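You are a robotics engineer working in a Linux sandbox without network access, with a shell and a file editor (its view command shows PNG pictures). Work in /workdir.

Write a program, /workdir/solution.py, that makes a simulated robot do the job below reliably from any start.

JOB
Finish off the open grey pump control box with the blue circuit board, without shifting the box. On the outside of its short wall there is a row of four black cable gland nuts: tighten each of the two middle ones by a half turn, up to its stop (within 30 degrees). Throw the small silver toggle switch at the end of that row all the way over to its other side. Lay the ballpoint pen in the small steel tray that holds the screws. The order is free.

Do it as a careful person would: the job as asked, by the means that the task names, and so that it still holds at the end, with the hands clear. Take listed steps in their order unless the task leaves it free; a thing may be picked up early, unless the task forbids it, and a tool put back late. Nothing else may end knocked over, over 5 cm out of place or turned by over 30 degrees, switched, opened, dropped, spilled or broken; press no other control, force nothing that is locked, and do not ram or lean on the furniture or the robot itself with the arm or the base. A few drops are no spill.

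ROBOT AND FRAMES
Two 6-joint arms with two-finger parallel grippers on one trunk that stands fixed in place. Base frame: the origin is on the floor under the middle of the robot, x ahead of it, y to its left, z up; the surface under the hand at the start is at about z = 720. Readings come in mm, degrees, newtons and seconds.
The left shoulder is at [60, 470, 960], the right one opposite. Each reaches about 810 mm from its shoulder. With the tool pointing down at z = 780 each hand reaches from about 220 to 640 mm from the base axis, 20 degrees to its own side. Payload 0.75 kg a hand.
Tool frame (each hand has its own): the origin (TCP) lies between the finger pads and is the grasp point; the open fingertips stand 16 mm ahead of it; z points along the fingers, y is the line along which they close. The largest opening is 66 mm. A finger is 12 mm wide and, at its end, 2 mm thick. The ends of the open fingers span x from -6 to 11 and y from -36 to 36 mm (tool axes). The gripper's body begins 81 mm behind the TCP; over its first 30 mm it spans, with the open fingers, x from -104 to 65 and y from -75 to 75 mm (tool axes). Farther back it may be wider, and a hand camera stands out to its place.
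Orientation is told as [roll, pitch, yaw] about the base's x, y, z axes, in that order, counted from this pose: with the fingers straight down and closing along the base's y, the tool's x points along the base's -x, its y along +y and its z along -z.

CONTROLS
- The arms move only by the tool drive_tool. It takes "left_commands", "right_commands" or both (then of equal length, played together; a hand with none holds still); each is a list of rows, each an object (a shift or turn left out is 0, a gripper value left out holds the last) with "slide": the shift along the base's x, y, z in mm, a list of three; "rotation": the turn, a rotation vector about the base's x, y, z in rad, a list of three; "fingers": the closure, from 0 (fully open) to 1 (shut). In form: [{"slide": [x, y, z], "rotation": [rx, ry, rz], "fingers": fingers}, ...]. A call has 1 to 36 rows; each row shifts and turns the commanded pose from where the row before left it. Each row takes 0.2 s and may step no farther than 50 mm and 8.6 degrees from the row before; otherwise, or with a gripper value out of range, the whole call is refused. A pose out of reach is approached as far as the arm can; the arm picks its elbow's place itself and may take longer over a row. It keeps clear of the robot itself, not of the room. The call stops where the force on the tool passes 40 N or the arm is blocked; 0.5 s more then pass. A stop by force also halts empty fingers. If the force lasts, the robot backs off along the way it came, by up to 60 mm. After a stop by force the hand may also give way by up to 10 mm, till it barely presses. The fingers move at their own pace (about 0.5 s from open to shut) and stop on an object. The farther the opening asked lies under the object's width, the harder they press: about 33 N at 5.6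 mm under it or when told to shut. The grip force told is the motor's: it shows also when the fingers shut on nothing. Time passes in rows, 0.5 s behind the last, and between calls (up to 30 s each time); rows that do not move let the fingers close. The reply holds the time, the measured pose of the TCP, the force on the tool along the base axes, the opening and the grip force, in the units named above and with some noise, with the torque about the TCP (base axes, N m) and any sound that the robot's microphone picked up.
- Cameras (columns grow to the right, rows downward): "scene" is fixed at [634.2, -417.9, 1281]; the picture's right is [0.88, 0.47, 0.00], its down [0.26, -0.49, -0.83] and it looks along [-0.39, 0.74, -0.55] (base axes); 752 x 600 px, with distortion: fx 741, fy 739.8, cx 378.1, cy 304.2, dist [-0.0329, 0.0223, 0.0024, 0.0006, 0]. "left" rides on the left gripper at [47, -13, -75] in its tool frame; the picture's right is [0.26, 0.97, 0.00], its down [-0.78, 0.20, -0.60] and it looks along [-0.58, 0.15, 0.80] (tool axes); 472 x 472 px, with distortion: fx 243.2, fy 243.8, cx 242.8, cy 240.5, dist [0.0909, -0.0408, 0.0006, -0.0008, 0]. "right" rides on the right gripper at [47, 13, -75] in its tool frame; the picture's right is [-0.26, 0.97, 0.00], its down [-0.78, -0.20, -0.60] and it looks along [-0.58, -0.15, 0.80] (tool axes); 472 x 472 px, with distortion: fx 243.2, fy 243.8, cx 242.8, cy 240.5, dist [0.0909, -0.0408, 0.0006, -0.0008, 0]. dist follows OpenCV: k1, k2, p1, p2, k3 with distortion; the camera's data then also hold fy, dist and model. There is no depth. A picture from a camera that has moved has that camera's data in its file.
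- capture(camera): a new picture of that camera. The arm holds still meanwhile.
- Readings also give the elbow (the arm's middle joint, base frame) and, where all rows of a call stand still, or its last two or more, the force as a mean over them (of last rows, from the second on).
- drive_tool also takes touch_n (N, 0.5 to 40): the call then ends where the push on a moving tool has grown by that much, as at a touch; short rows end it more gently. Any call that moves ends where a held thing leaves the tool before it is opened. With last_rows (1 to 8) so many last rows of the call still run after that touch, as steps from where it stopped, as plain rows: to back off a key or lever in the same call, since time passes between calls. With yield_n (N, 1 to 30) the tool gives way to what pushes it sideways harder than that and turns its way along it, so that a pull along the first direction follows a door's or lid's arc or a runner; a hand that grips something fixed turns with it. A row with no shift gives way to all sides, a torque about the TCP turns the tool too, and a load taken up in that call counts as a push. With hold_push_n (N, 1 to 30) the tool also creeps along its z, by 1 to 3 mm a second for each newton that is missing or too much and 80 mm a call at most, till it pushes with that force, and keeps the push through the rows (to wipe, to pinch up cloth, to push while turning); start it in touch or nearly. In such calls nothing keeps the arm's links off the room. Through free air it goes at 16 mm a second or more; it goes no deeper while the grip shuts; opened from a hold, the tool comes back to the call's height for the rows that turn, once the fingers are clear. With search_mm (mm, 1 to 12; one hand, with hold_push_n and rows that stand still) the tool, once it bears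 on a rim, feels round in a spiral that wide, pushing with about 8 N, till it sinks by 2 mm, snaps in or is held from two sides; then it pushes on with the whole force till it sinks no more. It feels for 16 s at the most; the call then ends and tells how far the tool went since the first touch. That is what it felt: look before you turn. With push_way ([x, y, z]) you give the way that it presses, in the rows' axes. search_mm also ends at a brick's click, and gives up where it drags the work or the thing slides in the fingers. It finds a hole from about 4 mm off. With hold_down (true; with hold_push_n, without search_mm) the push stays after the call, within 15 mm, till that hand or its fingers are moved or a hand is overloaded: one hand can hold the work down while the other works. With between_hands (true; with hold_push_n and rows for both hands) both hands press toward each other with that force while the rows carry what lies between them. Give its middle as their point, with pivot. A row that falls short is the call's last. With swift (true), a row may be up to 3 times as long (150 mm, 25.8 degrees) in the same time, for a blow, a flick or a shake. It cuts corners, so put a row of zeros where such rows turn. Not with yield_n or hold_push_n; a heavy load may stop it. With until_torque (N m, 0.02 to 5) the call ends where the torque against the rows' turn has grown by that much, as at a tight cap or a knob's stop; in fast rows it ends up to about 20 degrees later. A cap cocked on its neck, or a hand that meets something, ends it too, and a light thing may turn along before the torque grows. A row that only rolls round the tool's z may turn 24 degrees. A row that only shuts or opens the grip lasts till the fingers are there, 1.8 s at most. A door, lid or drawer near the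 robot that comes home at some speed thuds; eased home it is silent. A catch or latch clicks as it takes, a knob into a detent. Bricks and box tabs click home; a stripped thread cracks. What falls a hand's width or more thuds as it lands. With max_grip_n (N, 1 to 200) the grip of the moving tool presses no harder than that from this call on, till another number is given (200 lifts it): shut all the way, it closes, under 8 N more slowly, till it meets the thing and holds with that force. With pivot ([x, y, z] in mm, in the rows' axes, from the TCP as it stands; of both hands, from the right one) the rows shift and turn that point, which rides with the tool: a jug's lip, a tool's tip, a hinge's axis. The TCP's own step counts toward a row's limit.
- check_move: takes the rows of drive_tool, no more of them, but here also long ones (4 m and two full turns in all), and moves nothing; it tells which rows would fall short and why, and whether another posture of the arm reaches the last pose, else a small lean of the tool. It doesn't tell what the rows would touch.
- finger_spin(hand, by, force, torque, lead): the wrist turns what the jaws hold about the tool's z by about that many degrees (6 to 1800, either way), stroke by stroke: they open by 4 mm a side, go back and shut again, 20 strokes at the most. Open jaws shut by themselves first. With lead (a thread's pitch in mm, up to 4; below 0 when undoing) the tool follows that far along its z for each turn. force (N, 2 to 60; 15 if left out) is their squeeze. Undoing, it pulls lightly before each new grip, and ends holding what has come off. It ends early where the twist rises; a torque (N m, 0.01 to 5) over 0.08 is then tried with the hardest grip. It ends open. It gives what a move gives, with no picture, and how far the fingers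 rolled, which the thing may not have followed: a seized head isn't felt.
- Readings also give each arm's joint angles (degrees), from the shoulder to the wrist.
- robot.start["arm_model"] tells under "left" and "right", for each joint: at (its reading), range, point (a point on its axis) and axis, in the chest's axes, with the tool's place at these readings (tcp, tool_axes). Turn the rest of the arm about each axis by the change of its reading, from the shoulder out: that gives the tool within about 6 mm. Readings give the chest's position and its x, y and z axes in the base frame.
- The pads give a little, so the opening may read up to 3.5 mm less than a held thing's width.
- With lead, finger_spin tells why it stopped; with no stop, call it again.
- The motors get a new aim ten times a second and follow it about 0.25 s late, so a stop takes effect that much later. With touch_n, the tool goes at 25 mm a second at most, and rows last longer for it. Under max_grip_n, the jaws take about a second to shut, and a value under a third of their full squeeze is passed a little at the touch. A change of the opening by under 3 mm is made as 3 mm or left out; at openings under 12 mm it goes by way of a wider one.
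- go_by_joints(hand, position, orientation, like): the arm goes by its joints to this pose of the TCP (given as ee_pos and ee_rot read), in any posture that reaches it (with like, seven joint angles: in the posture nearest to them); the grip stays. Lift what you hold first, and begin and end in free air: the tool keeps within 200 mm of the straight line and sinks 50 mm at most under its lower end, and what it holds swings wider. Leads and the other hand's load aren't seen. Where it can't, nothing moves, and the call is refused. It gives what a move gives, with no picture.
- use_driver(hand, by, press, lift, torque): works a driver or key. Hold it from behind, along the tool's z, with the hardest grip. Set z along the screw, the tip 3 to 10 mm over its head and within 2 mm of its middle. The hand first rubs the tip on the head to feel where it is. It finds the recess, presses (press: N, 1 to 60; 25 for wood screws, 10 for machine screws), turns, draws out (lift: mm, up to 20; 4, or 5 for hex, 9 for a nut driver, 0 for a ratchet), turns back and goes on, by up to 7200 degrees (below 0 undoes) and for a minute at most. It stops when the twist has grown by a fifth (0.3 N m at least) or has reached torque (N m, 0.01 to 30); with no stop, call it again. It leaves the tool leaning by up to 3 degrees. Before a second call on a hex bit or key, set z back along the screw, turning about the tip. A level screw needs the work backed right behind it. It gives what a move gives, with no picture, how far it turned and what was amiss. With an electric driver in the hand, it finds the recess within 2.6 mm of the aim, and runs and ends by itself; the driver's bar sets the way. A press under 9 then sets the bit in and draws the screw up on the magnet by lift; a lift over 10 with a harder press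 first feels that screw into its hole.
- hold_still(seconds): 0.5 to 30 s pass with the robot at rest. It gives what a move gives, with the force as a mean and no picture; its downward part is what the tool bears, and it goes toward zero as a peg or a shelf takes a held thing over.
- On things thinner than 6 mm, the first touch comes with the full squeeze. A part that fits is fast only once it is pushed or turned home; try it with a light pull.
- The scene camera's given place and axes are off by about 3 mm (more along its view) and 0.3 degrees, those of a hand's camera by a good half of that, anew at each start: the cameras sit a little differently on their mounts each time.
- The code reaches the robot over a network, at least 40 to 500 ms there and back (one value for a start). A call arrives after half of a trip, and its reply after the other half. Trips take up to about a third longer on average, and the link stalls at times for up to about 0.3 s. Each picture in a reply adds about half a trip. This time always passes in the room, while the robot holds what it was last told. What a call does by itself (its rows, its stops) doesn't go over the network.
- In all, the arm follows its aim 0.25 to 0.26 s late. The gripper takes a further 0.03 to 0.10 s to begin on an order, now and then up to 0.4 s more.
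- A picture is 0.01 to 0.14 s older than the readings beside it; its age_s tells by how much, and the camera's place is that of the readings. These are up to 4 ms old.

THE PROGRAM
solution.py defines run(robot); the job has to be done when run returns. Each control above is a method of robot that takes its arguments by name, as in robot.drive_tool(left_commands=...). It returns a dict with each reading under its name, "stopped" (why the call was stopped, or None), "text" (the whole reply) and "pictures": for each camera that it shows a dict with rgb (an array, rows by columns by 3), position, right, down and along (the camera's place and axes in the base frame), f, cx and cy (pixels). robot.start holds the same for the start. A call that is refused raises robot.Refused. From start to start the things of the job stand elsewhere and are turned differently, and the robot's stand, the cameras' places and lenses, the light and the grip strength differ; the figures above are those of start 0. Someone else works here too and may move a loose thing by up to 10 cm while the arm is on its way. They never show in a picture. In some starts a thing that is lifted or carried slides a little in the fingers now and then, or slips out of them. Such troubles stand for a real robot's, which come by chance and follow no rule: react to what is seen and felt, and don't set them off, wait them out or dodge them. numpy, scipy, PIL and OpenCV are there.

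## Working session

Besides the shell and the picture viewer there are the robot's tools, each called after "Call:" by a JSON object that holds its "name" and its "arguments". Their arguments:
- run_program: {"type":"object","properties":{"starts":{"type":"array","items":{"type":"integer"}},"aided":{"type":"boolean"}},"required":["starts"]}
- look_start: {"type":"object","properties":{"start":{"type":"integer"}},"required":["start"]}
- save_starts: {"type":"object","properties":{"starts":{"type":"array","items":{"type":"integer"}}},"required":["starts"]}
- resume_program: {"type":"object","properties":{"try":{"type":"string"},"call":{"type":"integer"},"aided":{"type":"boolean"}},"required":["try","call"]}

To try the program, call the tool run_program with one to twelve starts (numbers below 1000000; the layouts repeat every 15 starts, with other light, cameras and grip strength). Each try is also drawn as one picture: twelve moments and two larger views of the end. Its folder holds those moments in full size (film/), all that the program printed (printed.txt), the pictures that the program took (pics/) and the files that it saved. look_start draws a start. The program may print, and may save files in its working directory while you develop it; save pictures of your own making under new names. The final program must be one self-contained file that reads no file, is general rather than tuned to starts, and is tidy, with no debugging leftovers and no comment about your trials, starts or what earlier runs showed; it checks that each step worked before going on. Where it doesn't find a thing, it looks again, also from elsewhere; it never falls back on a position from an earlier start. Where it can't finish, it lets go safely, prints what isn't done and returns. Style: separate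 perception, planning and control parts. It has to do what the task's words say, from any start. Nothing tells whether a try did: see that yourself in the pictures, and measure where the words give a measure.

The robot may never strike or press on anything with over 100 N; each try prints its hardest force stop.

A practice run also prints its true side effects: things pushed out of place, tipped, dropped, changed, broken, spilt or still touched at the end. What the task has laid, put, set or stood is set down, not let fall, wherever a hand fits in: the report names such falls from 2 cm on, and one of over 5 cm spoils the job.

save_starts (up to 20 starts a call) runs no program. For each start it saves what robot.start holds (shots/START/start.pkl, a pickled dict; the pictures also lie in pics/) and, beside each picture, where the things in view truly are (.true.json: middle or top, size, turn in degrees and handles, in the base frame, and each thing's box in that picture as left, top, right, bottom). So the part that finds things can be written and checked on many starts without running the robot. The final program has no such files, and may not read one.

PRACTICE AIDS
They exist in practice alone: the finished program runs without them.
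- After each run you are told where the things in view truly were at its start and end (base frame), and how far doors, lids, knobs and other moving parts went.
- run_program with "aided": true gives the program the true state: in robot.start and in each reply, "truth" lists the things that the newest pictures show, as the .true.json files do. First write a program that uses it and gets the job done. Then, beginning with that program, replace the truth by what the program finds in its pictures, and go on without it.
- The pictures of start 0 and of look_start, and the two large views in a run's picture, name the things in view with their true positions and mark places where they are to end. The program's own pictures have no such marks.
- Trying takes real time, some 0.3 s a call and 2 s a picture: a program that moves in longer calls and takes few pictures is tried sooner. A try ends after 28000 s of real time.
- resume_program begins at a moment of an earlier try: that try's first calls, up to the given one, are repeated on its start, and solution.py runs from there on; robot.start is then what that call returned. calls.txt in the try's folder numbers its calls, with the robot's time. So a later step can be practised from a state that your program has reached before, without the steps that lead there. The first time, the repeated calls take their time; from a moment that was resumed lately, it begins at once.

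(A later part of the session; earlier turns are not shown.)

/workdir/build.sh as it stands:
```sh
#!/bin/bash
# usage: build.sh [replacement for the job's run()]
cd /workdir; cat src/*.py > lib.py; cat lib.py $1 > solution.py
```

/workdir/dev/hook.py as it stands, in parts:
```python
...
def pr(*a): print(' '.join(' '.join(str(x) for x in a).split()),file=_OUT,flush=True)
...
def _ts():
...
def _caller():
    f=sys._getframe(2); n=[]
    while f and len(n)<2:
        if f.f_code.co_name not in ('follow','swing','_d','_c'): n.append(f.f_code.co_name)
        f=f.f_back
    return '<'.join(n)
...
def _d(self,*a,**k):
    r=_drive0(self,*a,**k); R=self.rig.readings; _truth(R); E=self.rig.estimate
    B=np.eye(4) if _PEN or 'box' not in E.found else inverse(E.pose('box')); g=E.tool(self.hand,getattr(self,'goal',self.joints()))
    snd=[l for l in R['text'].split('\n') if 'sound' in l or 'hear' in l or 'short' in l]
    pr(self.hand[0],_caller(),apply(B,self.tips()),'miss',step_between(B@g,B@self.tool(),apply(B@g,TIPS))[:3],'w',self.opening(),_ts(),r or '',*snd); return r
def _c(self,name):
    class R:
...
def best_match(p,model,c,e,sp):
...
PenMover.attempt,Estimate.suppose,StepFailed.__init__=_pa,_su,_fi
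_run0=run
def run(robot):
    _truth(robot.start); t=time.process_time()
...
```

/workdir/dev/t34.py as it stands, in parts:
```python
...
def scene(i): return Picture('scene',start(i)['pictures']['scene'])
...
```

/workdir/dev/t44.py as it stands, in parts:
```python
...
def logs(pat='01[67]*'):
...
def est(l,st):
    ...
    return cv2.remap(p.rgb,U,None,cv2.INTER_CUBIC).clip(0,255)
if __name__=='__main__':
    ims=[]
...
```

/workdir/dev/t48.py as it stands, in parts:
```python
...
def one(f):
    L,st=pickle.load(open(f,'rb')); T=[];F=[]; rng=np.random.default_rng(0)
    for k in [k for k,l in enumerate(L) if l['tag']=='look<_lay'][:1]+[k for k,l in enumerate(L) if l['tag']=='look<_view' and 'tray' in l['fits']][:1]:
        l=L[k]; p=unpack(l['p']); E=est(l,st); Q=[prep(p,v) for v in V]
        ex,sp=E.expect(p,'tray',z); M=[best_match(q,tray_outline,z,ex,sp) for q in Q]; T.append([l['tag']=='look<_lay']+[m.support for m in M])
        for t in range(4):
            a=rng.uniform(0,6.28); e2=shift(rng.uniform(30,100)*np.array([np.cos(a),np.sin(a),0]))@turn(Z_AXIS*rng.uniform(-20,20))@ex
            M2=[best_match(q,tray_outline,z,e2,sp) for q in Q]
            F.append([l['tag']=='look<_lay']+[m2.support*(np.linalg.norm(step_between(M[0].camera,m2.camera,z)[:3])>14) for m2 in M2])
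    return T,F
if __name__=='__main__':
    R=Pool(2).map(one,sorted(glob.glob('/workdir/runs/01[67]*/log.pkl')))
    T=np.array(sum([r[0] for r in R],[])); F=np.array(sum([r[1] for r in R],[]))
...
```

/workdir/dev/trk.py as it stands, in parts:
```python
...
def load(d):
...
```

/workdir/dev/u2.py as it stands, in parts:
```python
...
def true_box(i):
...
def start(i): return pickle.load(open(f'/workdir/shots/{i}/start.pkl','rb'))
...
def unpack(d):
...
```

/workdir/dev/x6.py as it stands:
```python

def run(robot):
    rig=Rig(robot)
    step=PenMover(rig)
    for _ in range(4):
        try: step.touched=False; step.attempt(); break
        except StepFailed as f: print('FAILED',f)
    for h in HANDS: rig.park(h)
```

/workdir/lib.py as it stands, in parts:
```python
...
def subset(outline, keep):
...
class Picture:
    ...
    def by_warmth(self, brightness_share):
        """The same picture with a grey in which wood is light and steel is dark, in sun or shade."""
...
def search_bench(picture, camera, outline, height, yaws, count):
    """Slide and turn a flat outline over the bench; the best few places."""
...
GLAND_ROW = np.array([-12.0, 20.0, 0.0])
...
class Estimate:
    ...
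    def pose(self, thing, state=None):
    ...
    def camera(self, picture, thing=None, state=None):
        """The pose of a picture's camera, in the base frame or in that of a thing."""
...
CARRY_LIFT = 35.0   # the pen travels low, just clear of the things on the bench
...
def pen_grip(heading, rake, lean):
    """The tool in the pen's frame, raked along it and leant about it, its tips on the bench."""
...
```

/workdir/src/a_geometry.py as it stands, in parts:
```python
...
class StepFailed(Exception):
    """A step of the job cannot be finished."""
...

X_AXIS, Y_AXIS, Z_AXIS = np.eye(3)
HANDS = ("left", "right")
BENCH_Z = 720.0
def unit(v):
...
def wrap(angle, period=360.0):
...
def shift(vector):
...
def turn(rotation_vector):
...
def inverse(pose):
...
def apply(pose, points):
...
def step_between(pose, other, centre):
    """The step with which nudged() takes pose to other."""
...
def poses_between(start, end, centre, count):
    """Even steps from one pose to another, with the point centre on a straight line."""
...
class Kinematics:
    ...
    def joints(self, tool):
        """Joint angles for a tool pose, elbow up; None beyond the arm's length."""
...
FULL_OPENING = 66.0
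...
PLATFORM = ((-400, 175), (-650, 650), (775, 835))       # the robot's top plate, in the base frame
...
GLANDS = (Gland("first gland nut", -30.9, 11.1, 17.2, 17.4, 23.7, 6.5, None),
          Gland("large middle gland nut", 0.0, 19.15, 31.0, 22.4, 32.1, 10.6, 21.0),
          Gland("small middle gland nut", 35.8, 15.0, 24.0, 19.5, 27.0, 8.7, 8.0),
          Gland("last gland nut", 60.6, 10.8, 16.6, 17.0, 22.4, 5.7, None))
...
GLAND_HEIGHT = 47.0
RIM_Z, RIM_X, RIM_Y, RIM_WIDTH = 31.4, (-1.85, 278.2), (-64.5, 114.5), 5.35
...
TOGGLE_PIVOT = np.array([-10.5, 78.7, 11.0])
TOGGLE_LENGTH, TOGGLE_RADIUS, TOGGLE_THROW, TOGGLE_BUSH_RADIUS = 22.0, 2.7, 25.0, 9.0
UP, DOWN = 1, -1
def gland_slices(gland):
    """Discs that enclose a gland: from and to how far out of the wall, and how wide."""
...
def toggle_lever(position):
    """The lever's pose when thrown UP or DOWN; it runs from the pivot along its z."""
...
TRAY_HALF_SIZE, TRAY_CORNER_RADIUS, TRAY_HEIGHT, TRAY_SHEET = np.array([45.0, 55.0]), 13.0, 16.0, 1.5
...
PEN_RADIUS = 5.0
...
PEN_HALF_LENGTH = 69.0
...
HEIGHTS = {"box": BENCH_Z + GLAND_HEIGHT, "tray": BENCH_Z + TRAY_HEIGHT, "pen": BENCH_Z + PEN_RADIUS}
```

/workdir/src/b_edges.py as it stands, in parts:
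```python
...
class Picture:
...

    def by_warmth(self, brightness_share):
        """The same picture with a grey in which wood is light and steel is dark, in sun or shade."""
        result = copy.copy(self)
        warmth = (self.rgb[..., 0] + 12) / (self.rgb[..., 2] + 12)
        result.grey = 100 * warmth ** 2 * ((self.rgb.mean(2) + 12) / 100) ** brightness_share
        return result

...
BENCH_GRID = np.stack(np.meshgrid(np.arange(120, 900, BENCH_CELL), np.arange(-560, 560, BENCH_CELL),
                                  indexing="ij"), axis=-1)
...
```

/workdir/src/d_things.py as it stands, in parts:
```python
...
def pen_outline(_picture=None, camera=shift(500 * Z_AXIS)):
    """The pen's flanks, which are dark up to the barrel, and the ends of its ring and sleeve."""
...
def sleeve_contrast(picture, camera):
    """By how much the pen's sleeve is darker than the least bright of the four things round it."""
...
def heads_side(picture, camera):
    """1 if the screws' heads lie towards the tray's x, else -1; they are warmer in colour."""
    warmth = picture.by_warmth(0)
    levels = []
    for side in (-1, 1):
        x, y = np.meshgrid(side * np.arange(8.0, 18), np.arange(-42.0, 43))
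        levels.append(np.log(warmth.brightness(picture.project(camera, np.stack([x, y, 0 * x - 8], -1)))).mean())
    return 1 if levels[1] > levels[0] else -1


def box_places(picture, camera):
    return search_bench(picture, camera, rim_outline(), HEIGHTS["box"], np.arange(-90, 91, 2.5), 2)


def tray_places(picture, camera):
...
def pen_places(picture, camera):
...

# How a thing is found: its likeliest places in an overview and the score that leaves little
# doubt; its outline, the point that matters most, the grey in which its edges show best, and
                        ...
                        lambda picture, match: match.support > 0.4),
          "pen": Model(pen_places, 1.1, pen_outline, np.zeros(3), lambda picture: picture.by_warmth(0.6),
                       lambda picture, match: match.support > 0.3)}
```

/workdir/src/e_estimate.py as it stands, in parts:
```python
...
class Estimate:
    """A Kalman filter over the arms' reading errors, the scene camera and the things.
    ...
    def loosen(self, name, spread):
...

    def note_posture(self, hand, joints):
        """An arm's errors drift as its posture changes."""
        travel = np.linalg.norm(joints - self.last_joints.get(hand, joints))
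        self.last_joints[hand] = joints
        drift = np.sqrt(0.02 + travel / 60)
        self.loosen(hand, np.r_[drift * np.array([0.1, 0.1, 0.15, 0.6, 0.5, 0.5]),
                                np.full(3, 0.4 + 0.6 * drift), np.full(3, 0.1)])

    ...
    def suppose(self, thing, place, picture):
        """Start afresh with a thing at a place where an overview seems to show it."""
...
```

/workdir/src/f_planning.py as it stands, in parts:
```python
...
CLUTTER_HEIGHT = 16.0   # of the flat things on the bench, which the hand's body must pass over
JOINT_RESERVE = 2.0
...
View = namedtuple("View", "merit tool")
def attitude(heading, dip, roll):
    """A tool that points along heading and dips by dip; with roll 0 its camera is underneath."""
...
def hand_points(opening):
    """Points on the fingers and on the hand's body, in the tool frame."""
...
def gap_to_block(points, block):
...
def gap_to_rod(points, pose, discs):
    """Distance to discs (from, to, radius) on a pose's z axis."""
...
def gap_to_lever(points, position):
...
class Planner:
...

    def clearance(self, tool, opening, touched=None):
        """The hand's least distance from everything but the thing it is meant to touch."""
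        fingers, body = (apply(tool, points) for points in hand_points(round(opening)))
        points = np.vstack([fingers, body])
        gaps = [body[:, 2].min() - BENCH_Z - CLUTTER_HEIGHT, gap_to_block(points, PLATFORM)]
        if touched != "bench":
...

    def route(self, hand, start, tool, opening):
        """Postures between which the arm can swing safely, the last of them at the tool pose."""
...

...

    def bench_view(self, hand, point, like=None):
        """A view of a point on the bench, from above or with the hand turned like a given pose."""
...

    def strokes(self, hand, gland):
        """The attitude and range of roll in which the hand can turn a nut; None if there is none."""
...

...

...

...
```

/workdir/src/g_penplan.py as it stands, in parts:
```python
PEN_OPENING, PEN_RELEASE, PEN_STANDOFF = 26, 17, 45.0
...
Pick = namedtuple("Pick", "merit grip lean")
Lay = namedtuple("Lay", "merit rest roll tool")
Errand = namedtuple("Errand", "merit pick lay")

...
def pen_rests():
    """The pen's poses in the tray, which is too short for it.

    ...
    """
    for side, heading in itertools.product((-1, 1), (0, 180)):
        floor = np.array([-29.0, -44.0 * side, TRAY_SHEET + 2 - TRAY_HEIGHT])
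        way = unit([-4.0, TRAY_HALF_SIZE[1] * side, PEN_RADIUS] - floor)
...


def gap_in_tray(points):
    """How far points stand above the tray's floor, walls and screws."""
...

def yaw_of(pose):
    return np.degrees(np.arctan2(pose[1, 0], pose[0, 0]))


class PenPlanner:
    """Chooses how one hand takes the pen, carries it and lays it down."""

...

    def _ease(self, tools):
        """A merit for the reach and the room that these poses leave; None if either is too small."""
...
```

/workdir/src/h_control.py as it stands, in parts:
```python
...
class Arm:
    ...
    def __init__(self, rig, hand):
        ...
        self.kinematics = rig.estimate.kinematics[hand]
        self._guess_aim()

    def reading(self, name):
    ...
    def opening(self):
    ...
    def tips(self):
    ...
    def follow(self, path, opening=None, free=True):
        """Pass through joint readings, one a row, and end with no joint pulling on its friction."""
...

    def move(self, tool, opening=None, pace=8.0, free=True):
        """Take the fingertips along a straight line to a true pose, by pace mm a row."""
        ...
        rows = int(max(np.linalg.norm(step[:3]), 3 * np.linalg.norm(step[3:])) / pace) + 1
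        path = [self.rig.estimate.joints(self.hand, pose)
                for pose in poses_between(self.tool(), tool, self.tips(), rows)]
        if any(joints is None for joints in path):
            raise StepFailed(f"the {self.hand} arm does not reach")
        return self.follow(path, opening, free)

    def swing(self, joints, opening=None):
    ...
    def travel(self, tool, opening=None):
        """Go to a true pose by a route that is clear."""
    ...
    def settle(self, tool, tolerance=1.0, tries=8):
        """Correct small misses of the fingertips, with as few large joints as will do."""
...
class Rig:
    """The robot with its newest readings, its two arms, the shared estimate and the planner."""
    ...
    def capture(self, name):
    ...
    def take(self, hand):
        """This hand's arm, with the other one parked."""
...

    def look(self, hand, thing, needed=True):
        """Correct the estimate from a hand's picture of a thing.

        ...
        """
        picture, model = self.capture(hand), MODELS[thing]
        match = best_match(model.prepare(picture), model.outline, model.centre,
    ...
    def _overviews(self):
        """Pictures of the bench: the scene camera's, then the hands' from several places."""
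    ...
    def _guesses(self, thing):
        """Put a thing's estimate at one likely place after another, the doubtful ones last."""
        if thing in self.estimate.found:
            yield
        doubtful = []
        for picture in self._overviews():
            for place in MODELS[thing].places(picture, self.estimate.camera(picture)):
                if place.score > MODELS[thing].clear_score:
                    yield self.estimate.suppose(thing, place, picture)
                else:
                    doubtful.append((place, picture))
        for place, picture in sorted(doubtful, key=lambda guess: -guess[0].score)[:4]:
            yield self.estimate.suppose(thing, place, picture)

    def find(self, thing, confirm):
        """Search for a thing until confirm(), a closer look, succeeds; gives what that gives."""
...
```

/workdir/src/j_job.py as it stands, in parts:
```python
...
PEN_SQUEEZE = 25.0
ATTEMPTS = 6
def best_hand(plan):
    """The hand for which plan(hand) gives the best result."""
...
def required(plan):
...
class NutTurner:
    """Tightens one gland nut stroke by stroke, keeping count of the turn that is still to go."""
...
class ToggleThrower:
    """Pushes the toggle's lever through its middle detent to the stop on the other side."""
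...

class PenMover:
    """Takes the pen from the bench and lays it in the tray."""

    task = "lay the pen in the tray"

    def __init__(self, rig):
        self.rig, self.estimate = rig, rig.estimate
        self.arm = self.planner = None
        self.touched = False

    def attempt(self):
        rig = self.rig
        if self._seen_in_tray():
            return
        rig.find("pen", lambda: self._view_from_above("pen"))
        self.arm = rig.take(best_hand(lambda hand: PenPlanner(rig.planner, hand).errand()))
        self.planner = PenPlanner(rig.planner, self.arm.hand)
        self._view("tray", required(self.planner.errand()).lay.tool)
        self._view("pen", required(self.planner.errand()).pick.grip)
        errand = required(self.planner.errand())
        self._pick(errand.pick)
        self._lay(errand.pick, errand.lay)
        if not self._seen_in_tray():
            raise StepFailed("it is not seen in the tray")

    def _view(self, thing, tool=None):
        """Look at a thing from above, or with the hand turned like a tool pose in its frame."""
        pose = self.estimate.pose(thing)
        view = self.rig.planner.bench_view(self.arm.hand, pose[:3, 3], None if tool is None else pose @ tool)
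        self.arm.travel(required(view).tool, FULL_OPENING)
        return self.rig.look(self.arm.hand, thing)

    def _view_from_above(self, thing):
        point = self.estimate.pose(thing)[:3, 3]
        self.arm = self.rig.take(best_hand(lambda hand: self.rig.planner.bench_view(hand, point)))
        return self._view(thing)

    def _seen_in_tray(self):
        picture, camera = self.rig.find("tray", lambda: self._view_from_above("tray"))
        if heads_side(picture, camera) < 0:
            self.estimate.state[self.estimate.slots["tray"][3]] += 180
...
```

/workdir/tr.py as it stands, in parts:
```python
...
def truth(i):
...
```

```bash
cd /workdir; python3 - <<'E'
p='src/d_things.py'; s=open(p).read()
s=s.replace('''def box_places(picture, camera):''','''def is_pen(picture, match):
    return match.support + sleeve_contrast(picture, match.camera) > 0.48


def pen_in_tray(picture, camera, tray):
    """Whether a picture from above shows the pen with its middle well inside the tray's rim."""
    dark_end, centre = subset(pen_outline(), pen_outline().signed), np.zeros(3)
    spread = np.diag(np.square([4, 4, 5, 0.5, 8, 4]))
    for _, x, y, yaw in search_bench(picture, camera, dark_end, HEIGHTS["tray"], range(0, 360, 5), 12):
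        guess = inverse(shift([x, y, HEIGHTS["tray"]]) @ turn(Z_AXIS * yaw)) @ camera
        match = best_match(picture, pen_outline, centre, guess, spread)
        middle = (inverse(tray) @ camera @ inverse(match.camera))[:2, 3]
        if (np.all(np.abs(middle) < TRAY_HALF_SIZE - 12) and is_pen(picture, match)
                and sleeve_contrast(picture, match.camera) > 0.1):
            return True
    return False


def box_places(picture, camera):''')
s=s.replace('''lambda picture: picture.by_warmth(0.6),
                       lambda picture, match: match.support > 0.3)}''','''lambda picture: picture, is_pen)}''')
open(p,'w').write(s)
E
./build.sh "dev/x6.py dev/hook.py"; cat > dev/t49.py <<'E'
from t44 import *
from multiprocessing import Pool
import time
cv2.setNumThreads(1); z=np.zeros(3)
def one(f):
    L,st=pickle.load(open(f,'rb')); o=[f.split('start')[1][:2]]
    ks=[k for k,l in enumerate(L) if l['tag']=='look<_view' and 'tray' in l['fits']]
    for k in (ks[0],ks[-1]):
        l=L[k]; p=unpack(l['p']); E=est(l,st); tray=E.pose('tray'); camera=tray@l['fits']['tray']; R=[]
        dark=subset(pen_outline(),pen_outline().signed); spread=np.diag(np.square([4,4,5,.5,8,4]))
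        for n,(sc,x,y,yaw) in enumerate(search_bench(p,camera,dark,HEIGHTS['tray'],range(0,360,5),8)):
            m=best_match(p,pen_outline,z,inverse(shift([x,y,HEIGHTS['tray']])@turn(Z_AXIS*yaw))@camera,spread)
            R.append((sleeve_contrast(p,m.camera),m.support,n,sc,*(inverse(tray)@camera@inverse(m.camera))[:3,3].round()))
        o.append('c%.2f s%.2f n%d %.2f at %d %d %d |'%max(R))
    for k in [k for k,l in enumerate(L) if l['tag']=='look<_view' and 'pen' in l['fits']][:2]:
        l=L[k]; p=unpack(l['p']); E=est(l,st); a,b=pen_places(p,E.camera(p)); o.append('pen %.2f/%.2f d%d'%(a.score,b.score,np.hypot(*(E.pose('pen')[:2,3]-a[1:3]))))
    return ' '.join(o)
if __name__=='__main__':
    print(*Pool(2).map(one,sorted(glob.glob('/workdir/runs/01[67]*/log.pkl'))),sep='\n')
E
cat > dev/t50.py <<'E'
from t44 import *
z=np.zeros(3); ims=[]
for name,L,st in logs():
    ks=[k for k,l in enumerate(L) if l['tag']=='_pick<attempt'][:1]
    for k in ks:
        o=[]
        l=L[k]; E=est(l,st); p=unpack(l['p']); ex=shift(-CARRY_LIFT*Z_AXIS)@E.camera(p,'pen'); g=ex@inverse(E.mounts[p.name])
        best=min((pen_grip(h,r,le) for h in (0,180) for r in range(-50,51,10) for le in range(-21,22,7)),key=lambda t:np.linalg.norm(t[:3,:3]-g[:3,:3])); ex=best@E.mounts[p.name]
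        for kk in (k,k+1,k+2):
            if 'lay' not in L[kk]['tag'] and kk>k: continue
            p=unpack(L[kk]['p']); m=best_match(p,pen_outline,z,ex,np.diag(np.square([4,.7,2,.3,4,1])))
            d=step_between(np.eye(4),ex@inverse(m.camera),z); o.append('s%.2f c%.2f x%.1f y%.1f z%.1f p%.1f'%(m.support,sleeve_contrast(p,m.camera),*d[[0,1,2,4]]))
        print(name[-2:],*o,sep=' | ')
E
cd dev; python3 t49.py; python3 t50.py
```

```text
16 c0.00 s0.40 n5 0.53 at 185 -102 -1 | c0.53 s0.79 n0 0.64 at -9 20 -9 | pen 1.39/0.84 d5
18 c0.04 s0.44 n7 0.53 at 39 13 -2 | c0.07 s0.48 n0 0.62 at -36 -69 2 | pen 1.52/1.26 d7
28 c0.07 s0.60 n7 0.52 at -151 -8 -1 | c0.75 s0.78 n3 0.57 at -11 -29 -3 | pen 0.94/0.85 d14
30 c0.10 s0.48 n7 0.59 at 99 -127 0 | c0.07 s0.46 n6 0.58 at -40 70 0 | pen 1.25/0.93 d2 pen 1.45/0.68 d5
32 c0.03 s0.48 n6 0.53 at -44 -102 0 | c0.75 s0.80 n0 0.73 at -10 -23 -4 | pen 1.49/1.33 d1 pen 1.37/1.29 d9
34 c0.06 s0.52 n6 0.53 at 439 -342 0 | c0.49 s0.87 n0 0.67 at -16 -19 -2 | pen 1.06/0.83 d9 pen 1.35/0.72 d12
35 c0.01 s0.73 n3 0.61 at -214 -569 -1 | c0.59 s0.78 n2 0.63 at -12 -21 -2 | pen 1.50/1.20 d2 pen 1.41/1.10 d8
36 c0.12 s0.75 n3 0.61 at 456 -509 5 | c0.51 s0.87 n1 0.64 at -13 -21 -3 | pen 1.29/1.15 d1 pen 1.41/1.04 d1
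37 c0.06 s0.55 n6 0.54 at 170 -22 -2 | c0.45 s0.78 n0 0.64 at -11 20 -3 | pen 1.35/0.94 d2 pen 1.64/1.08 d0
38 c0.08 s0.59 n3 0.59 at -58 -90 5 | c0.13 s0.81 n0 0.66 at -16 21 -2 | pen 1.39/0.82 d3 pen 1.39/0.86 d5
39 c0.03 s0.56 n5 0.53 at -204 -132 0 | c0.20 s0.67 n1 0.61 at 83 134 2 | pen 1.49/0.92 d10 pen 1.13/0.86 d5
40 c0.13 s0.47 n7 0.50 at 126 -181 -1 | c0.58 s0.87 n0 0.67 at -10 22 -3 | pen 1.32/1.02 d22 pen 1.15/0.90 d7
41 c0.32 s0.58 n2 0.55 at -191 42 -3 | c0.06 s0.43 n5 0.60 at 189 -262 -3 | pen 0.93/0.77 d18 pen 0.93/0.84 d0
42 c0.08 s0.36 n1 0.57 at -38 70 -2 | c0.39 s0.79 n0 0.60 at -11 24 3 | pen 1.46/0.77 d17 pen 1.03/1.02 d72
44 c0.07 s0.36 n0 0.58 at -38 69 -1 | c0.05 s0.39 n2 0.56 at 35 73 -1 | pen 1.41/1.29 d7 pen 1.45/1.30 d2
16 | s0.79 c0.56 x-1.4 y-0.4 z-3.0 p-1.2 | s0.76 c0.62 x-0.9 y0.2 z-0.3 p-3.5 | s0.79 c0.66 x-0.8 y0.0 z0.5 p-4.2
18 | s0.30 c-0.71 x-0.3 y0.6 z0.4 p0.3 | s0.64 c0.05 x0.5 y-0.2 z1.6 p-2.7 | s0.73 c0.02 x2.6 y-0.3 z0.5 p1.7
28 | s0.75 c0.33 x-2.1 y-0.0 z-0.5 p-2.5 | s0.78 c0.85 x-2.2 y-0.5 z-1.0 p-2.4 | s0.83 c0.86 x-1.9 y0.2 z0.4 p-3.5
32 | s0.69 c0.73 x0.6 y0.1 z0.8 p2.2 | s0.72 c0.62 x0.7 y0.1 z0.6 p2.0 | s0.69 c0.66 x0.8 y0.1 z0.4 p2.0
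34 | s0.77 c0.47 x-2.5 y0.1 z-0.3 p1.8 | s0.68 c0.34 x-2.5 y0.5 z-1.7 p3.8 | s0.75 c0.52 x-2.8 y0.1 z0.4 p1.6
35 | s0.80 c0.39 x0.5 y-0.1 z1.2 p1.9 | s0.79 c0.60 x0.4 y-0.1 z1.2 p2.0 | s0.81 c0.72 x0.5 y-0.1 z1.1 p2.0
36 | s0.76 c0.28 x3.5 y-0.2 z0.7 p-3.4 | s0.79 c0.46 x3.3 y-0.0 z0.4 p-3.1 | s0.75 c0.44 x3.4 y-0.1 z0.7 p-3.2
37 | s0.75 c0.67 x0.2 y0.2 z-0.3 p-2.6 | s0.70 c0.46 x-0.1 y0.1 z-1.1 p-2.3 | s0.72 c0.54 x0.1 y0.1 z-0.6 p-2.7
38 | s0.80 c0.91 x-0.2 y0.1 z-0.3 p-2.3 | s0.73 c0.80 x-0.3 y-0.4 z-2.0 p-0.6 | s0.75 c0.31 x-0.2 y0.4 z-0.1 p-2.6
40 | s0.78 c0.63 x1.8 y-0.0 z-0.1 p-2.3 | s0.80 c0.78 x2.0 y-0.2 z0.5 p-2.9 | s0.81 c0.67 x2.1 y-0.2 z0.6 p-2.8
42 | s0.76 c0.60 x1.1 y0.2 z0.1 p-0.6 | s0.71 c0.56 x1.5 y0.4 z0.8 p-1.0 | s0.69 c0.48 x1.1 y-0.0 z-0.2 p-0.3
44 | s0.73 c0.63 x-2.6 y-0.1 z1.1 p0.1 | s0.65 c0.72 x-4.8 y0.6 z-0.8 p2.2
```

```bash
cd /workdir; python3 - <<'E'
p='src/d_things.py'; s=open(p).read()
i=s.index('def is_pen'); j=s.index('def box_places')
s=s[:i]+s[j:]
i=s.index('# How a thing is found')
s=s[:i]+'''def is_box(_picture, match):
    return match.support > 0.3


def is_tray(picture, match):
    """A weak match counts unless the picture shows the tray clearly somewhere else."""
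    if not 0.35 < match.support < 0.7:
        return match.support >= 0.7
    middle = BENCH_GRID.mean((0, 1))
    place = tray_places(picture, shift([*middle, HEIGHTS["tray"]]) @ match.camera)[0]
    return place.score < MODELS["tray"].clear_score or np.linalg.norm(middle - place[1:3]) < 15


def is_pen(picture, match, least=0.48):
    return match.support + sleeve_contrast(picture, match.camera) > least


def pen_in_tray(picture, camera):
    """Whether a picture of the tray from above shows the pen with its middle well inside."""
    tray = shift([*BENCH_GRID.mean((0, 1)), 0])
    dark_end, spread = subset(pen_outline(), pen_outline().signed), np.diag(np.square([4, 4, 5, 0.5, 8, 4]))
    for _, x, y, yaw in search_bench(picture, tray @ camera, dark_end, 0, range(0, 360, 5), 15):
        guess = inverse(shift([x, y, 0]) @ turn(Z_AXIS * yaw)) @ tray @ camera
        match = best_match(picture, pen_outline, ORIGIN, guess, spread)
        middle = (camera @ inverse(match.camera))[:2, 3]
        if np.all(np.abs(middle) < TRAY_HALF_SIZE - 12) and is_pen(picture, match, 0.7):
            return True
    return False


def seen_grip(picture, mount, grip):
    """The tool in the frame of the pen that it holds, which may have slid from the given grip."""
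    match = best_match(picture, pen_outline, ORIGIN, grip @ mount, np.diag(np.square([6, 0.7, 2, 0.3, 5, 1])))
    return match.camera @ inverse(mount) if is_pen(picture, match, 0.6) else grip


# How a thing is found: its likeliest places in an overview and the score that leaves little
# doubt; its outline, the point that matters most, the grey in which its edges show best, and
# the test of a close match.
Model = namedtuple("Model", "places clear_score outline centre prepare convinces")
MODELS = {"box": Model(box_places, 0.5, box_outline, GLAND_ROW, lambda picture: picture, is_box),
          "tray": Model(tray_places, 0.48, tray_outline, ORIGIN, lambda picture: picture.by_warmth(), is_tray),
          "pen": Model(pen_places, 1.1, pen_outline, ORIGIN, lambda picture: picture, is_pen)}
'''
s=s.replace('by_warmth(0)','by_warmth()')
open(p,'w').write(s)

p='src/b_edges.py'; s=open(p).read()
s=s.replace('def by_warmth(self, brightness_share):','def by_warmth(self):')
s=s.replace('''        warmth = (self.rgb[..., 0] + 12) / (self.rgb[..., 2] + 12)
        result.grey = 100 * warmth ** 2 * ((self.rgb.mean(2) + 12) / 100) ** brightness_share
''','''        result.grey = 100 * ((self.rgb[..., 0] + 12) / (self.rgb[..., 2] + 12)) ** 2
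''')
open(p,'w').write(s)
p='src/a_geometry.py'; s=open(p).read()
s=s.replace('X_AXIS, Y_AXIS, Z_AXIS = np.eye(3)\n','ORIGIN = np.zeros(3)\nX_AXIS, Y_AXIS, Z_AXIS = np.eye(3)\n')
open(p,'w').write(s)

p='src/f_planning.py'; s=open(p).read()
i=s.index('    def clearance('); j=s.index('    def route(')
s=s[:i]+'''    def gap(self, points, touched=None):
        """The least distance of points from the robot's plate and from the box with its fittings."""
        gaps = [gap_to_block(points, PLATFORM)]
        if "box" in self.estimate.found:
            points = apply(inverse(self.estimate.pose("box")), points)
            gaps.append(gap_to_block(points, ((0, RIM_X[1]), RIM_Y, (-GLAND_HEIGHT, RIM_Z))))
            gaps.append(gap_to_rod(points, toggle_lever(0), [(TOGGLE_PIVOT[0], 0, TOGGLE_BUSH_RADIUS)]))
            gaps += [gap_to_rod(points, shift(Y_AXIS * gland.y) @ turn(Y_AXIS * -90), gland_slices(gland))
                     for gland in GLANDS if gland != touched]
            if touched != "toggle":
                gaps += [gap_to_lever(points, position) for position in (UP, DOWN)]
        return min(gaps)

    def clearance(self, tool, opening, touched=None):
        """The hand's least distance from everything but the thing it is meant to touch."""
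        fingers, body = (apply(tool, points) for points in hand_points(round(opening)))
        return min(self.gap(np.vstack([fingers, body]), touched),
                   body[:, 2].min() - BENCH_Z - CLUTTER_HEIGHT,
                   np.inf if touched == "bench" else fingers[:, 2].min() - BENCH_Z)

'''+s[j:]
i=s.index('    def bench_view('); j=s.index('    def strokes(')
s=s[:i]+'''    def bench_view(self, hand, point, distance, like=None):
        """A view of a point on the bench, from above or with the hand turned like a given pose."""
        way, views = point - self.estimate.kinematics[hand].shoulder, []
        if like is None:
            like = attitude(np.degrees(np.arctan2(way[1], way[0])), 90, 0)
        for lean in itertools.product(range(-40, 41, 10), range(-40, 41, 10), [0]):
            tool = shift(point) @ turn(lean) @ shift(-like[:3, 3]) @ like @ shift(-distance * Z_AXIS)
            if self.freedom(hand, tool) > 2 * JOINT_RESERVE and self.clearance(tool, FULL_OPENING) > 15:
                views.append(View(-np.linalg.norm(lean) - 0.01 * np.linalg.norm(way), tool))
        return max(views, key=lambda view: view.merit, default=None)

'''+s[j:]
open(p,'w').write(s)

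p='src/g_penplan.py'; s=open(p).read()
s=s.replace('floor = np.array([-29.0, -44.0 * side,','floor = np.array([-29.0, -45.0 * side,')
i=s.index('    def _ease(')
s=s[:i]+'''    def _ease(self, tools, grip):
        """A merit for the reach and the room that these poses leave; None if either is too small."""
        freedom = min(self.planner.freedom(self.hand, tool) for tool in tools)
        if freedom < 2 * JOINT_RESERVE:
            return None
        pen = apply(inverse(grip), np.linspace(-X_AXIS, X_AXIS, 15) * PEN_HALF_LENGTH)
        room = min(self.planner.clearance(tool, PEN_OPENING, "bench") for tool in tools)
        if room < 6 or min(self.planner.gap(apply(tool, pen)) for tool in tools) < 2 * PEN_RADIUS:
            return None
        return 2 * min(freedom, 14) + 2 * min(room, 20)

    def picks(self):
        pen = self.estimate.pose("pen")
        for heading, rake, lean in itertools.product((0, 180), range(-50, 51, 10), range(-21, 22, 7)):
            grip = pen_grip(heading, rake, lean)
            eases = [self._ease([pen @ tool], tool) for tool in (grip, grip @ shift(-PEN_STANDOFF * Z_AXIS))]
            if None not in eases:
                off_sleeve = max(0, (grip @ self.estimate.mounts[self.hand])[0, 3])
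                yield Pick(min(eases) - 0.015 * rake ** 2 - 0.15 * lean ** 2 - 0.15 * off_sleeve, grip, lean)

    def lays(self, pick):
        tray, fingers = self.estimate.pose("tray"), hand_points(PEN_RELEASE)[0]
        for rest, lean in itertools.product(pen_rests(), range(-36, 37, 12)):
            pen = rest @ turn(X_AXIS * (lean - pick.lean))
            ease = self._ease([tray @ pen @ pick.grip], pick.grip)
            if ease is not None:
                drop = max(1.5, 2 - gap_in_tray(apply(pen @ pick.grip, fingers)))
                yield Lay(ease - 0.01 * lean ** 2 - 2 * drop + 10 * rest[2, 0], shift(drop * Z_AXIS) @ pen)

    def carry(self, grip, start, end):
        """Tool poses that take the pen, level, from over one pose to over another; None if none do."""
        (first_yaw, first_roll), (last_yaw, last_roll) = yaw_and_roll(start), yaw_and_roll(end)
        short_way = wrap(last_yaw - first_yaw)
        for swivel in (short_way, short_way - 360 * np.sign(short_way)):
            count = int(max(np.linalg.norm((end - start)[:2, 3]) / 12, abs(swivel) / 4, 3))
            stations = np.linspace([*start[:2, 3], first_yaw, first_roll],
                                   [*end[:2, 3], first_yaw + swivel, last_roll], count + 1)
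            tools = [shift([x, y, HEIGHTS["pen"] + CARRY_LIFT]) @ turn(Z_AXIS * yaw) @ turn(X_AXIS * roll) @ grip
                     for x, y, yaw, roll in stations]
            if self._ease(tools, grip) is not None:
                return tools
        return None

    def lookouts(self, errand):
        """Poses at the end of the way from which the camera sees past the fingers to the tray."""
        forward = unit(errand.way[-1][:3, 0] * [1, 1, 0])
        tools = [shift(step * forward) @ errand.way[-1] for step in (-40, 0, 40)]
        return [tool for tool in tools if self._ease([tool], errand.grip) is not None]

    def errand(self):
        """The best pick and lay with a way between them; None if this hand has none."""
        pen, tray = self.estimate.pose("pen"), self.estimate.pose("tray")
        pairs = [(pick.merit + lay.merit, pick.grip, lay.pen) for pick in self.picks() for lay in self.lays(pick)]
        for merit, grip, release in sorted(pairs, key=lambda pair: -pair[0]):
            if way := self.carry(grip, pen, tray @ release):
                return Errand(merit, grip, way, release)
        return None
'''
i=s.index('def yaw_of'); j=s.index('class PenPlanner')
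s=s[:i]+'''def yaw_and_roll(pose):
    return np.degrees([np.arctan2(pose[1, 0], pose[0, 0]), np.arctan2(pose[2, 1], pose[2, 2])])


'''+s[j:]
s=s.replace('"merit rest roll tool")','"merit pen")').replace('Errand = namedtuple("Errand", "merit pick lay")','''# grip is the tool in the pen's frame, release the pen in the tray's frame as the fingers open.
Errand = namedtuple("Errand", "merit grip way release")''')
open(p,'w').write(s)

p='src/h_control.py'; s=open(p).read()
s=s.replace('_guess_aim','guess_aim')
s=s.replace('''        path = [self.rig.estimate.joints(self.hand, pose)
                for pose in poses_between(self.tool(), tool, self.tips(), rows)]
        if any(joints is None for joints in path):
            raise StepFailed(f"the {self.hand} arm does not reach")
        return self.follow(path, opening, free)
''','''        return self.trace(poses_between(self.tool(), tool, self.tips(), rows), opening, free)
''')
s=s.replace('''    def move(self, tool,''','''    def trace(self, tools, opening=None, free=True):
        """Pass through true poses, one a row."""
        path = [self.rig.estimate.joints(self.hand, tool) for tool in tools]
        if any(joints is None for joints in path):
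            raise StepFailed(f"the {self.hand} arm does not reach")
        return self.follow(path, opening, free)

    def relax(self):
        """Stop pressing on whatever the hand touches."""
        self.follow([self.joints()])

    def move(self, tool,''')
s=s.replace('''    def look(self, hand, thing, needed=True):
        """Correct the estimate from a hand's picture of a thing.''','''    def recover(self):
        """After a failure, trust less in what was learnt of the arms."""
        for hand, arm in self.arms.items():
            arm.guess_aim()
            self.estimate.loosen(hand, 0.5 * np.array(Estimate.ARM_SPREAD))

    def look(self, name, thing, needed=True):
        """Correct the estimate from a camera's picture of a thing.''')
s=s.replace("picture, model = self.capture(hand), MODELS[thing]","picture, model = self.capture(name), MODELS[thing]")
s=s.replace('''        doubtful = []
        for picture in self._overviews():
            for place in MODELS[thing].places(picture, self.estimate.camera(picture)):
                if place.score > MODELS[thing].clear_score:
                    yield self.estimate.suppose(thing, place, picture)
                else:
                    doubtful.append((place, picture))
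        for place, picture in sorted(doubtful, key=lambda guess: -guess[0].score)[:4]:
            yield self.estimate.suppose(thing, place, picture)
''','''        sightings = []
        for picture in self._overviews():
            place = MODELS[thing].places(picture, self.estimate.camera(picture))[0]
            sightings.append((place, picture))
            if place.score > MODELS[thing].clear_score:
                yield self.estimate.suppose(thing, place, picture)
        for place, picture in sorted(sightings, key=lambda sighting: sighting[0].score)[-4:]:
            yield self.estimate.suppose(thing, place, picture)
''')
open(p,'w').write(s)

p='src/j_job.py'; s=open(p).read()
s=s[:s.index('class PenMover')]+'''class PenMover:
    """Takes the pen from the bench and lays it in the tray."""

    task = "lay the pen in the tray"
    VIEW_DISTANCES = (130, 175, 95)

    def __init__(self, rig):
        self.rig, self.estimate = rig, rig.estimate
        self.arm = None
        self.touched = False

    def attempt(self):
        rig = self.rig
        if self._seen_in_tray():
            return
        rig.find("pen", lambda: self._view_from_above("pen"))
        self.arm = rig.take(best_hand(lambda hand: PenPlanner(rig.planner, hand).errand()))
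        planner = PenPlanner(rig.planner, self.arm.hand)
        errand = required(planner.errand())
        self._view("tray", errand.release @ errand.grip)
        self._view("pen", errand.grip)
        errand = required(planner.errand())
        try:
            self._pick(errand)
            self._carry(errand, planner.lookouts(errand))
            self._lay(errand)
        finally:
            if self._holds():
                self._put_back(errand)
        if not self._seen_in_tray():
            raise StepFailed("it is not seen in the tray")

    def _view(self, thing, tool=None):
        """Look at a thing from above, or with the hand turned like a tool pose in its frame."""
        pose = self.estimate.pose(thing)
        like = None if tool is None else pose @ tool
        for distance in self.VIEW_DISTANCES:
            if view := self.rig.planner.bench_view(self.arm.hand, pose[:3, 3], distance, like):
                self.arm.travel(view.tool, FULL_OPENING)
                if sight := self.rig.look(self.arm.hand, thing, needed=False):
                    return sight
        raise StepFailed(f"the {thing} is not seen where it should be")

    def _view_from_above(self, thing):
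        point, distance = self.estimate.pose(thing)[:3, 3], self.VIEW_DISTANCES[0]
        self.arm = self.rig.take(best_hand(lambda hand: self.rig.planner.bench_view(hand, point, distance)))
        return self._view(thing)

    def _seen_in_tray(self):
        """Find the tray and the way round its screws lie; whether the pen has arrived in it."""
        sight = self.rig.find("tray", lambda: self._view_from_above("tray"))
        if heads_side(*sight) < 0:
            self.estimate.turn_round("tray")
        return self.touched and pen_in_tray(*sight)

    def _holds(self):
        return PEN_RADIUS < self.arm.opening() < 3 * PEN_RADIUS and self.arm.reading("grasp_force") > 4

    def _check_hold(self):
        if not self._holds():
            raise StepFailed("it is not between the fingers")

    def _pick(self, errand):
        arm = self.arm

        def backed_off(distance):
            return self.estimate.pose("pen") @ errand.grip @ shift(-distance * Z_AXIS)

        arm.travel(backed_off(PEN_STANDOFF), PEN_OPENING)
        self.rig.look(arm.hand, "pen")
        arm.move(backed_off(20), pace=4)
        self.rig.look(arm.hand, "pen", needed=False)
        arm.settle(backed_off(20), 1.5)
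        self.touched = True
        arm.move(shift(-1.5 * Z_AXIS) @ backed_off(0), pace=3, free=False)
        arm.relax()
        arm.grip(0, PEN_SQUEEZE)
        arm.move(shift(CARRY_LIFT * Z_AXIS) @ backed_off(0), pace=5)
        self._check_hold()

    def _carry(self, errand, lookouts):
        """Take the pen to the tray, and make sure that the tray is still there."""
        stop = self.arm.trace(errand.way)
        self._check_hold()
        if stop:
            raise StepFailed("the arm was stopped on its way")
        for tool in lookouts:
            self.arm.move(tool)
            self._check_hold()
            if self.rig.look(self.arm.hand, "tray", needed=False):
                return
        self.rig.look("scene", "tray")

    def _lay(self, errand):
        arm, grip = self.arm, errand.grip

        def above(height):
            return shift(height * Z_AXIS) @ self.estimate.pose("tray") @ errand.release @ grip

        for _ in range(2):
            grip = seen_grip(self.rig.capture(arm.hand), self.estimate.mounts[arm.hand], grip)
            arm.move(above(19), pace=4)
            self._check_hold()
            self.rig.look(arm.hand, "tray", needed=False)
        arm.settle(above(19), 1.5)
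        self._check_hold()
        self._set_down(above(0))

    def _set_down(self, tool):
        self.arm.move(tool, pace=3, free=False)
        self.arm.relax()
        self.arm.grip(PEN_RELEASE)
        self.arm.move(shift(10 * Z_AXIS) @ tool @ shift(-35 * Z_AXIS), pace=4)

    def _put_back(self, errand):
        """Return the pen to where it lay, so that the hand is free again."""
        nearest = np.argmin([np.linalg.norm((tool - self.arm.tool())[:3, 3]) for tool in errand.way])
        self.arm.move(errand.way[nearest])
        self.arm.trace(errand.way[nearest::-1])
        self._set_down(self.estimate.pose("pen") @ errand.grip)


def run(robot):
    rig = Rig(robot)
    steps = [NutTurner(rig, GLANDS[1]), NutTurner(rig, GLANDS[2]), ToggleThrower(rig), PenMover(rig)]
    tasks = [(step.task, step.attempt) for step in steps]
    tasks += [(f"take the {hand} hand clear", functools.partial(rig.park, hand)) for hand in HANDS]
    for task, attempt in tasks:
        for _ in range(ATTEMPTS):
            try:
                attempt()
                break
            except (StepFailed, robot.Refused, ValueError, cv2.error) as failure:
                reason = failure
                rig.recover()
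        else:
            print(f"Not done: {task}: {reason}.")
'''
open(p,'w').write(s)
p='src/e_estimate.py'; s=open(p).read()
s=s.replace('''    def note_posture(''','''    def turn_round(self, thing):
        self.state[self.slots[thing][3]] += 180

    def note_posture(''')
open(p,'w').write(s)

p='dev/hook.py'; s=open(p).read()
s=s.replace("'w',self.opening(),_ts()","'w',self.opening(),'F',int(np.linalg.norm(self.reading('ft_force'))),_ts()")
s=s.replace("('follow','swing','_d','_c')","('follow','trace','swing','_d','_c')")
s=s.replace("_run0=run\n","""_sg0,_pit0=seen_grip,pen_in_tray
def seen_grip(p,m,g):
    r=_sg0(p,m,g); pr('  slid',step_between(np.eye(4),g@inverse(r),ORIGIN)); return r
def pen_in_tray(p,c):
    r=_pit0(p,c); pr('  in tray',r); return r
_run0=run
""")
open(p,'w').write(s)
open('dev/x6.py','w').write('''
NutTurner.attempt=ToggleThrower.attempt=lambda self:None
''')
E
./build.sh "dev/x6.py dev/hook.py"; cat dev/t40.py; cat > dev/t51.py <<'E'
from t34 import *
from multiprocessing import Pool
cv2.setNumThreads(1)
def f(i):
    p=scene(i); out=[]
    for what in MODELS:
        if what=='box': T=true_box(i)[[0,1,3]]
        else: t=truth(i%15)[{'pen':'ballpoint pen','tray':'screw tray'}[what]]; T=np.r_[t['centre'][:2],t['yaw']]
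        c=MODELS[what].places(p,p.told_pose)[0]; out.append((c.score,np.hypot(*(T[:2]-c[1:3]))<25 and abs(wrap(c.yaw-T[2],180 if what=='tray' else 360))<10))
    return out
if __name__=='__main__':
    R=np.array(Pool(2).map(f,range(75)))
    for k,w in enumerate(MODELS): print(w,'true',np.percentile(R[R[:,k,1]>0,k,0],[0,5,15,50]),'false tops',[(i,round(R[i,k,0],2)) for i in range(75) if not R[i,k,1]])
E
cd dev; time python3 t51.py
```

```text
from u2 import *
import time
from multiprocessing import Pool
S=start(0)
def f(a):
    i,k=a; rng=np.random.default_rng(i*100+k); T=truth(i)
    E=Estimate({h:Kinematics(S,h) for h in HANDS}); E.place('box',true_box(i),[1]*4)
    v={n:np.r_[T[m]['centre'][:2],HEIGHTS[n],T[m]['yaw']] for n,m in (('pen','ballpoint pen'),('tray','screw tray'))}
    if k:
        n=['pen','tray'][k%2]; an=rng.uniform(0,6.3); v[n][:2]+=rng.uniform(40,100)*np.r_[np.cos(an),np.sin(an)]; v[n][0]=max(v[n][0],{'pen':220,'tray':245}[n]); v[n][3]+=rng.uniform(-30,30)
        for h in HANDS: E.state[E.slots[h]]=rng.normal(size=12)*E.ARM_SPREAD*.7
    for n in v: E.place(n,v[n],[1]*4)
    o=[]; t=time.time()
    for h in HANDS:
        e=PenPlanner(Planner(E),h).errand()
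        if e: o.append('%s m%d rake%d lean%d>%d z%.0f'%(h[0],e.merit,np.degrees(np.arcsin(e.pick.grip[0,2])),e.pick.lean,e.lay.roll+e.pick.lean,e.lay.rest[2,3]))
        else: o.append('%s none(%d)'%(h[0],len(list(PenPlanner(Planner(E),h).picks()))))
    return i,k,v['pen'][[0,1,3]].astype(int),v['tray'][[0,1,3]].astype(int),o,round(time.time()-t,1)
if __name__=='__main__':
    K=Kinematics(S,'left'); print(K.upper,K.fore,K.hand,K.limits.ravel())
    R=Pool(2).map(f,[(i,k) for i in range(15) for k in range(9)])
    for r in R:
        if r[1]==0 or all('none' in o for o in r[4]): print(*r)
box true [0.39 0.43 0.51 0.61] false tops [(39, np.float64(0.47)), (47, np.float64(0.27))]
tray true [0.47 0.53 0.58 0.63] false tops [(56, np.float64(0.39))]
pen true [0.89 1.15 1.23 1.34] false tops [(23, np.float64(1.14)), (48, np.float64(1.02))]
real	2m43.216s
user	4m55.546s
sys	0m1.380s
```

```bash
cd /workdir; python3 - <<'E'
p='src/h_control.py'; s=open(p).read()
s=s.replace('''        for place, picture in sorted(sightings, key=lambda sighting: sighting[0].score)[-4:]:
            yield self.estimate.suppose(thing, place, picture)
''','''        sightings.sort(key=lambda sighting: -sighting[0].score)
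        for place, picture in sightings[:3] + sightings[:1]:
            yield self.estimate.suppose(thing, place, picture)
''')
s=s.replace('''"""Put a thing's estimate at one likely place after another, the doubtful ones last."""''','''"""Put a thing's estimate at one likely place after another, and leave it at the likeliest."""''')
open(p,'w').write(s)
E
./build.sh "dev/x6.py dev/hook.py"; cat > dev/pens.py <<'E'
import sys,re,pickle
for d in sys.argv[1:]:
    o=[]
    for t in open(d+'/out.txt'):
        t=t.strip(); g=lambda r:(re.search(r,t) or [0,''])[1]
        if t.startswith(('FAIL','in tray')) or 'stopped' in t or 'thud' in t: o.append('<'+re.sub(r'\[.*\]','',t)[:110]+'>')
        elif t.startswith('SUPPOSE'): o.append('S'+t.split()[1][0]+t.split()[2][0]+t.split()[3])
        elif t.startswith('match') and ('pen_' in t or 'tray_' in t):
            if not (o and o[-1].startswith('p') and last==t.split()[1]): o.append(t.split()[2][0]+t.split()[3][1:])
            last=t.split()[1]
        elif t.startswith('slid'): v=g(r'\[(.*)\]').split(); o.append('sl(%s,%s,%s)'%(v[0],v[2],v[4]))
        elif re.match(r'. (relax|move<_set_down)',t) or (re.match(r'. move<_pick',t) and float(g(r'\[(.*?)\]').split()[2])<732):
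            if float(g(r' w (\S+)'))<12 or 'pick' in t: o.append('%s(z%s m%s F%s)'%(t[2],g(r'\[(.*?)\]').split()[2],g(r'miss \[(.*?)\]').split()[2],g(r' F (\d+)')))
    print(d.split('start')[1],*o)
E
```

```text
(no output)
```

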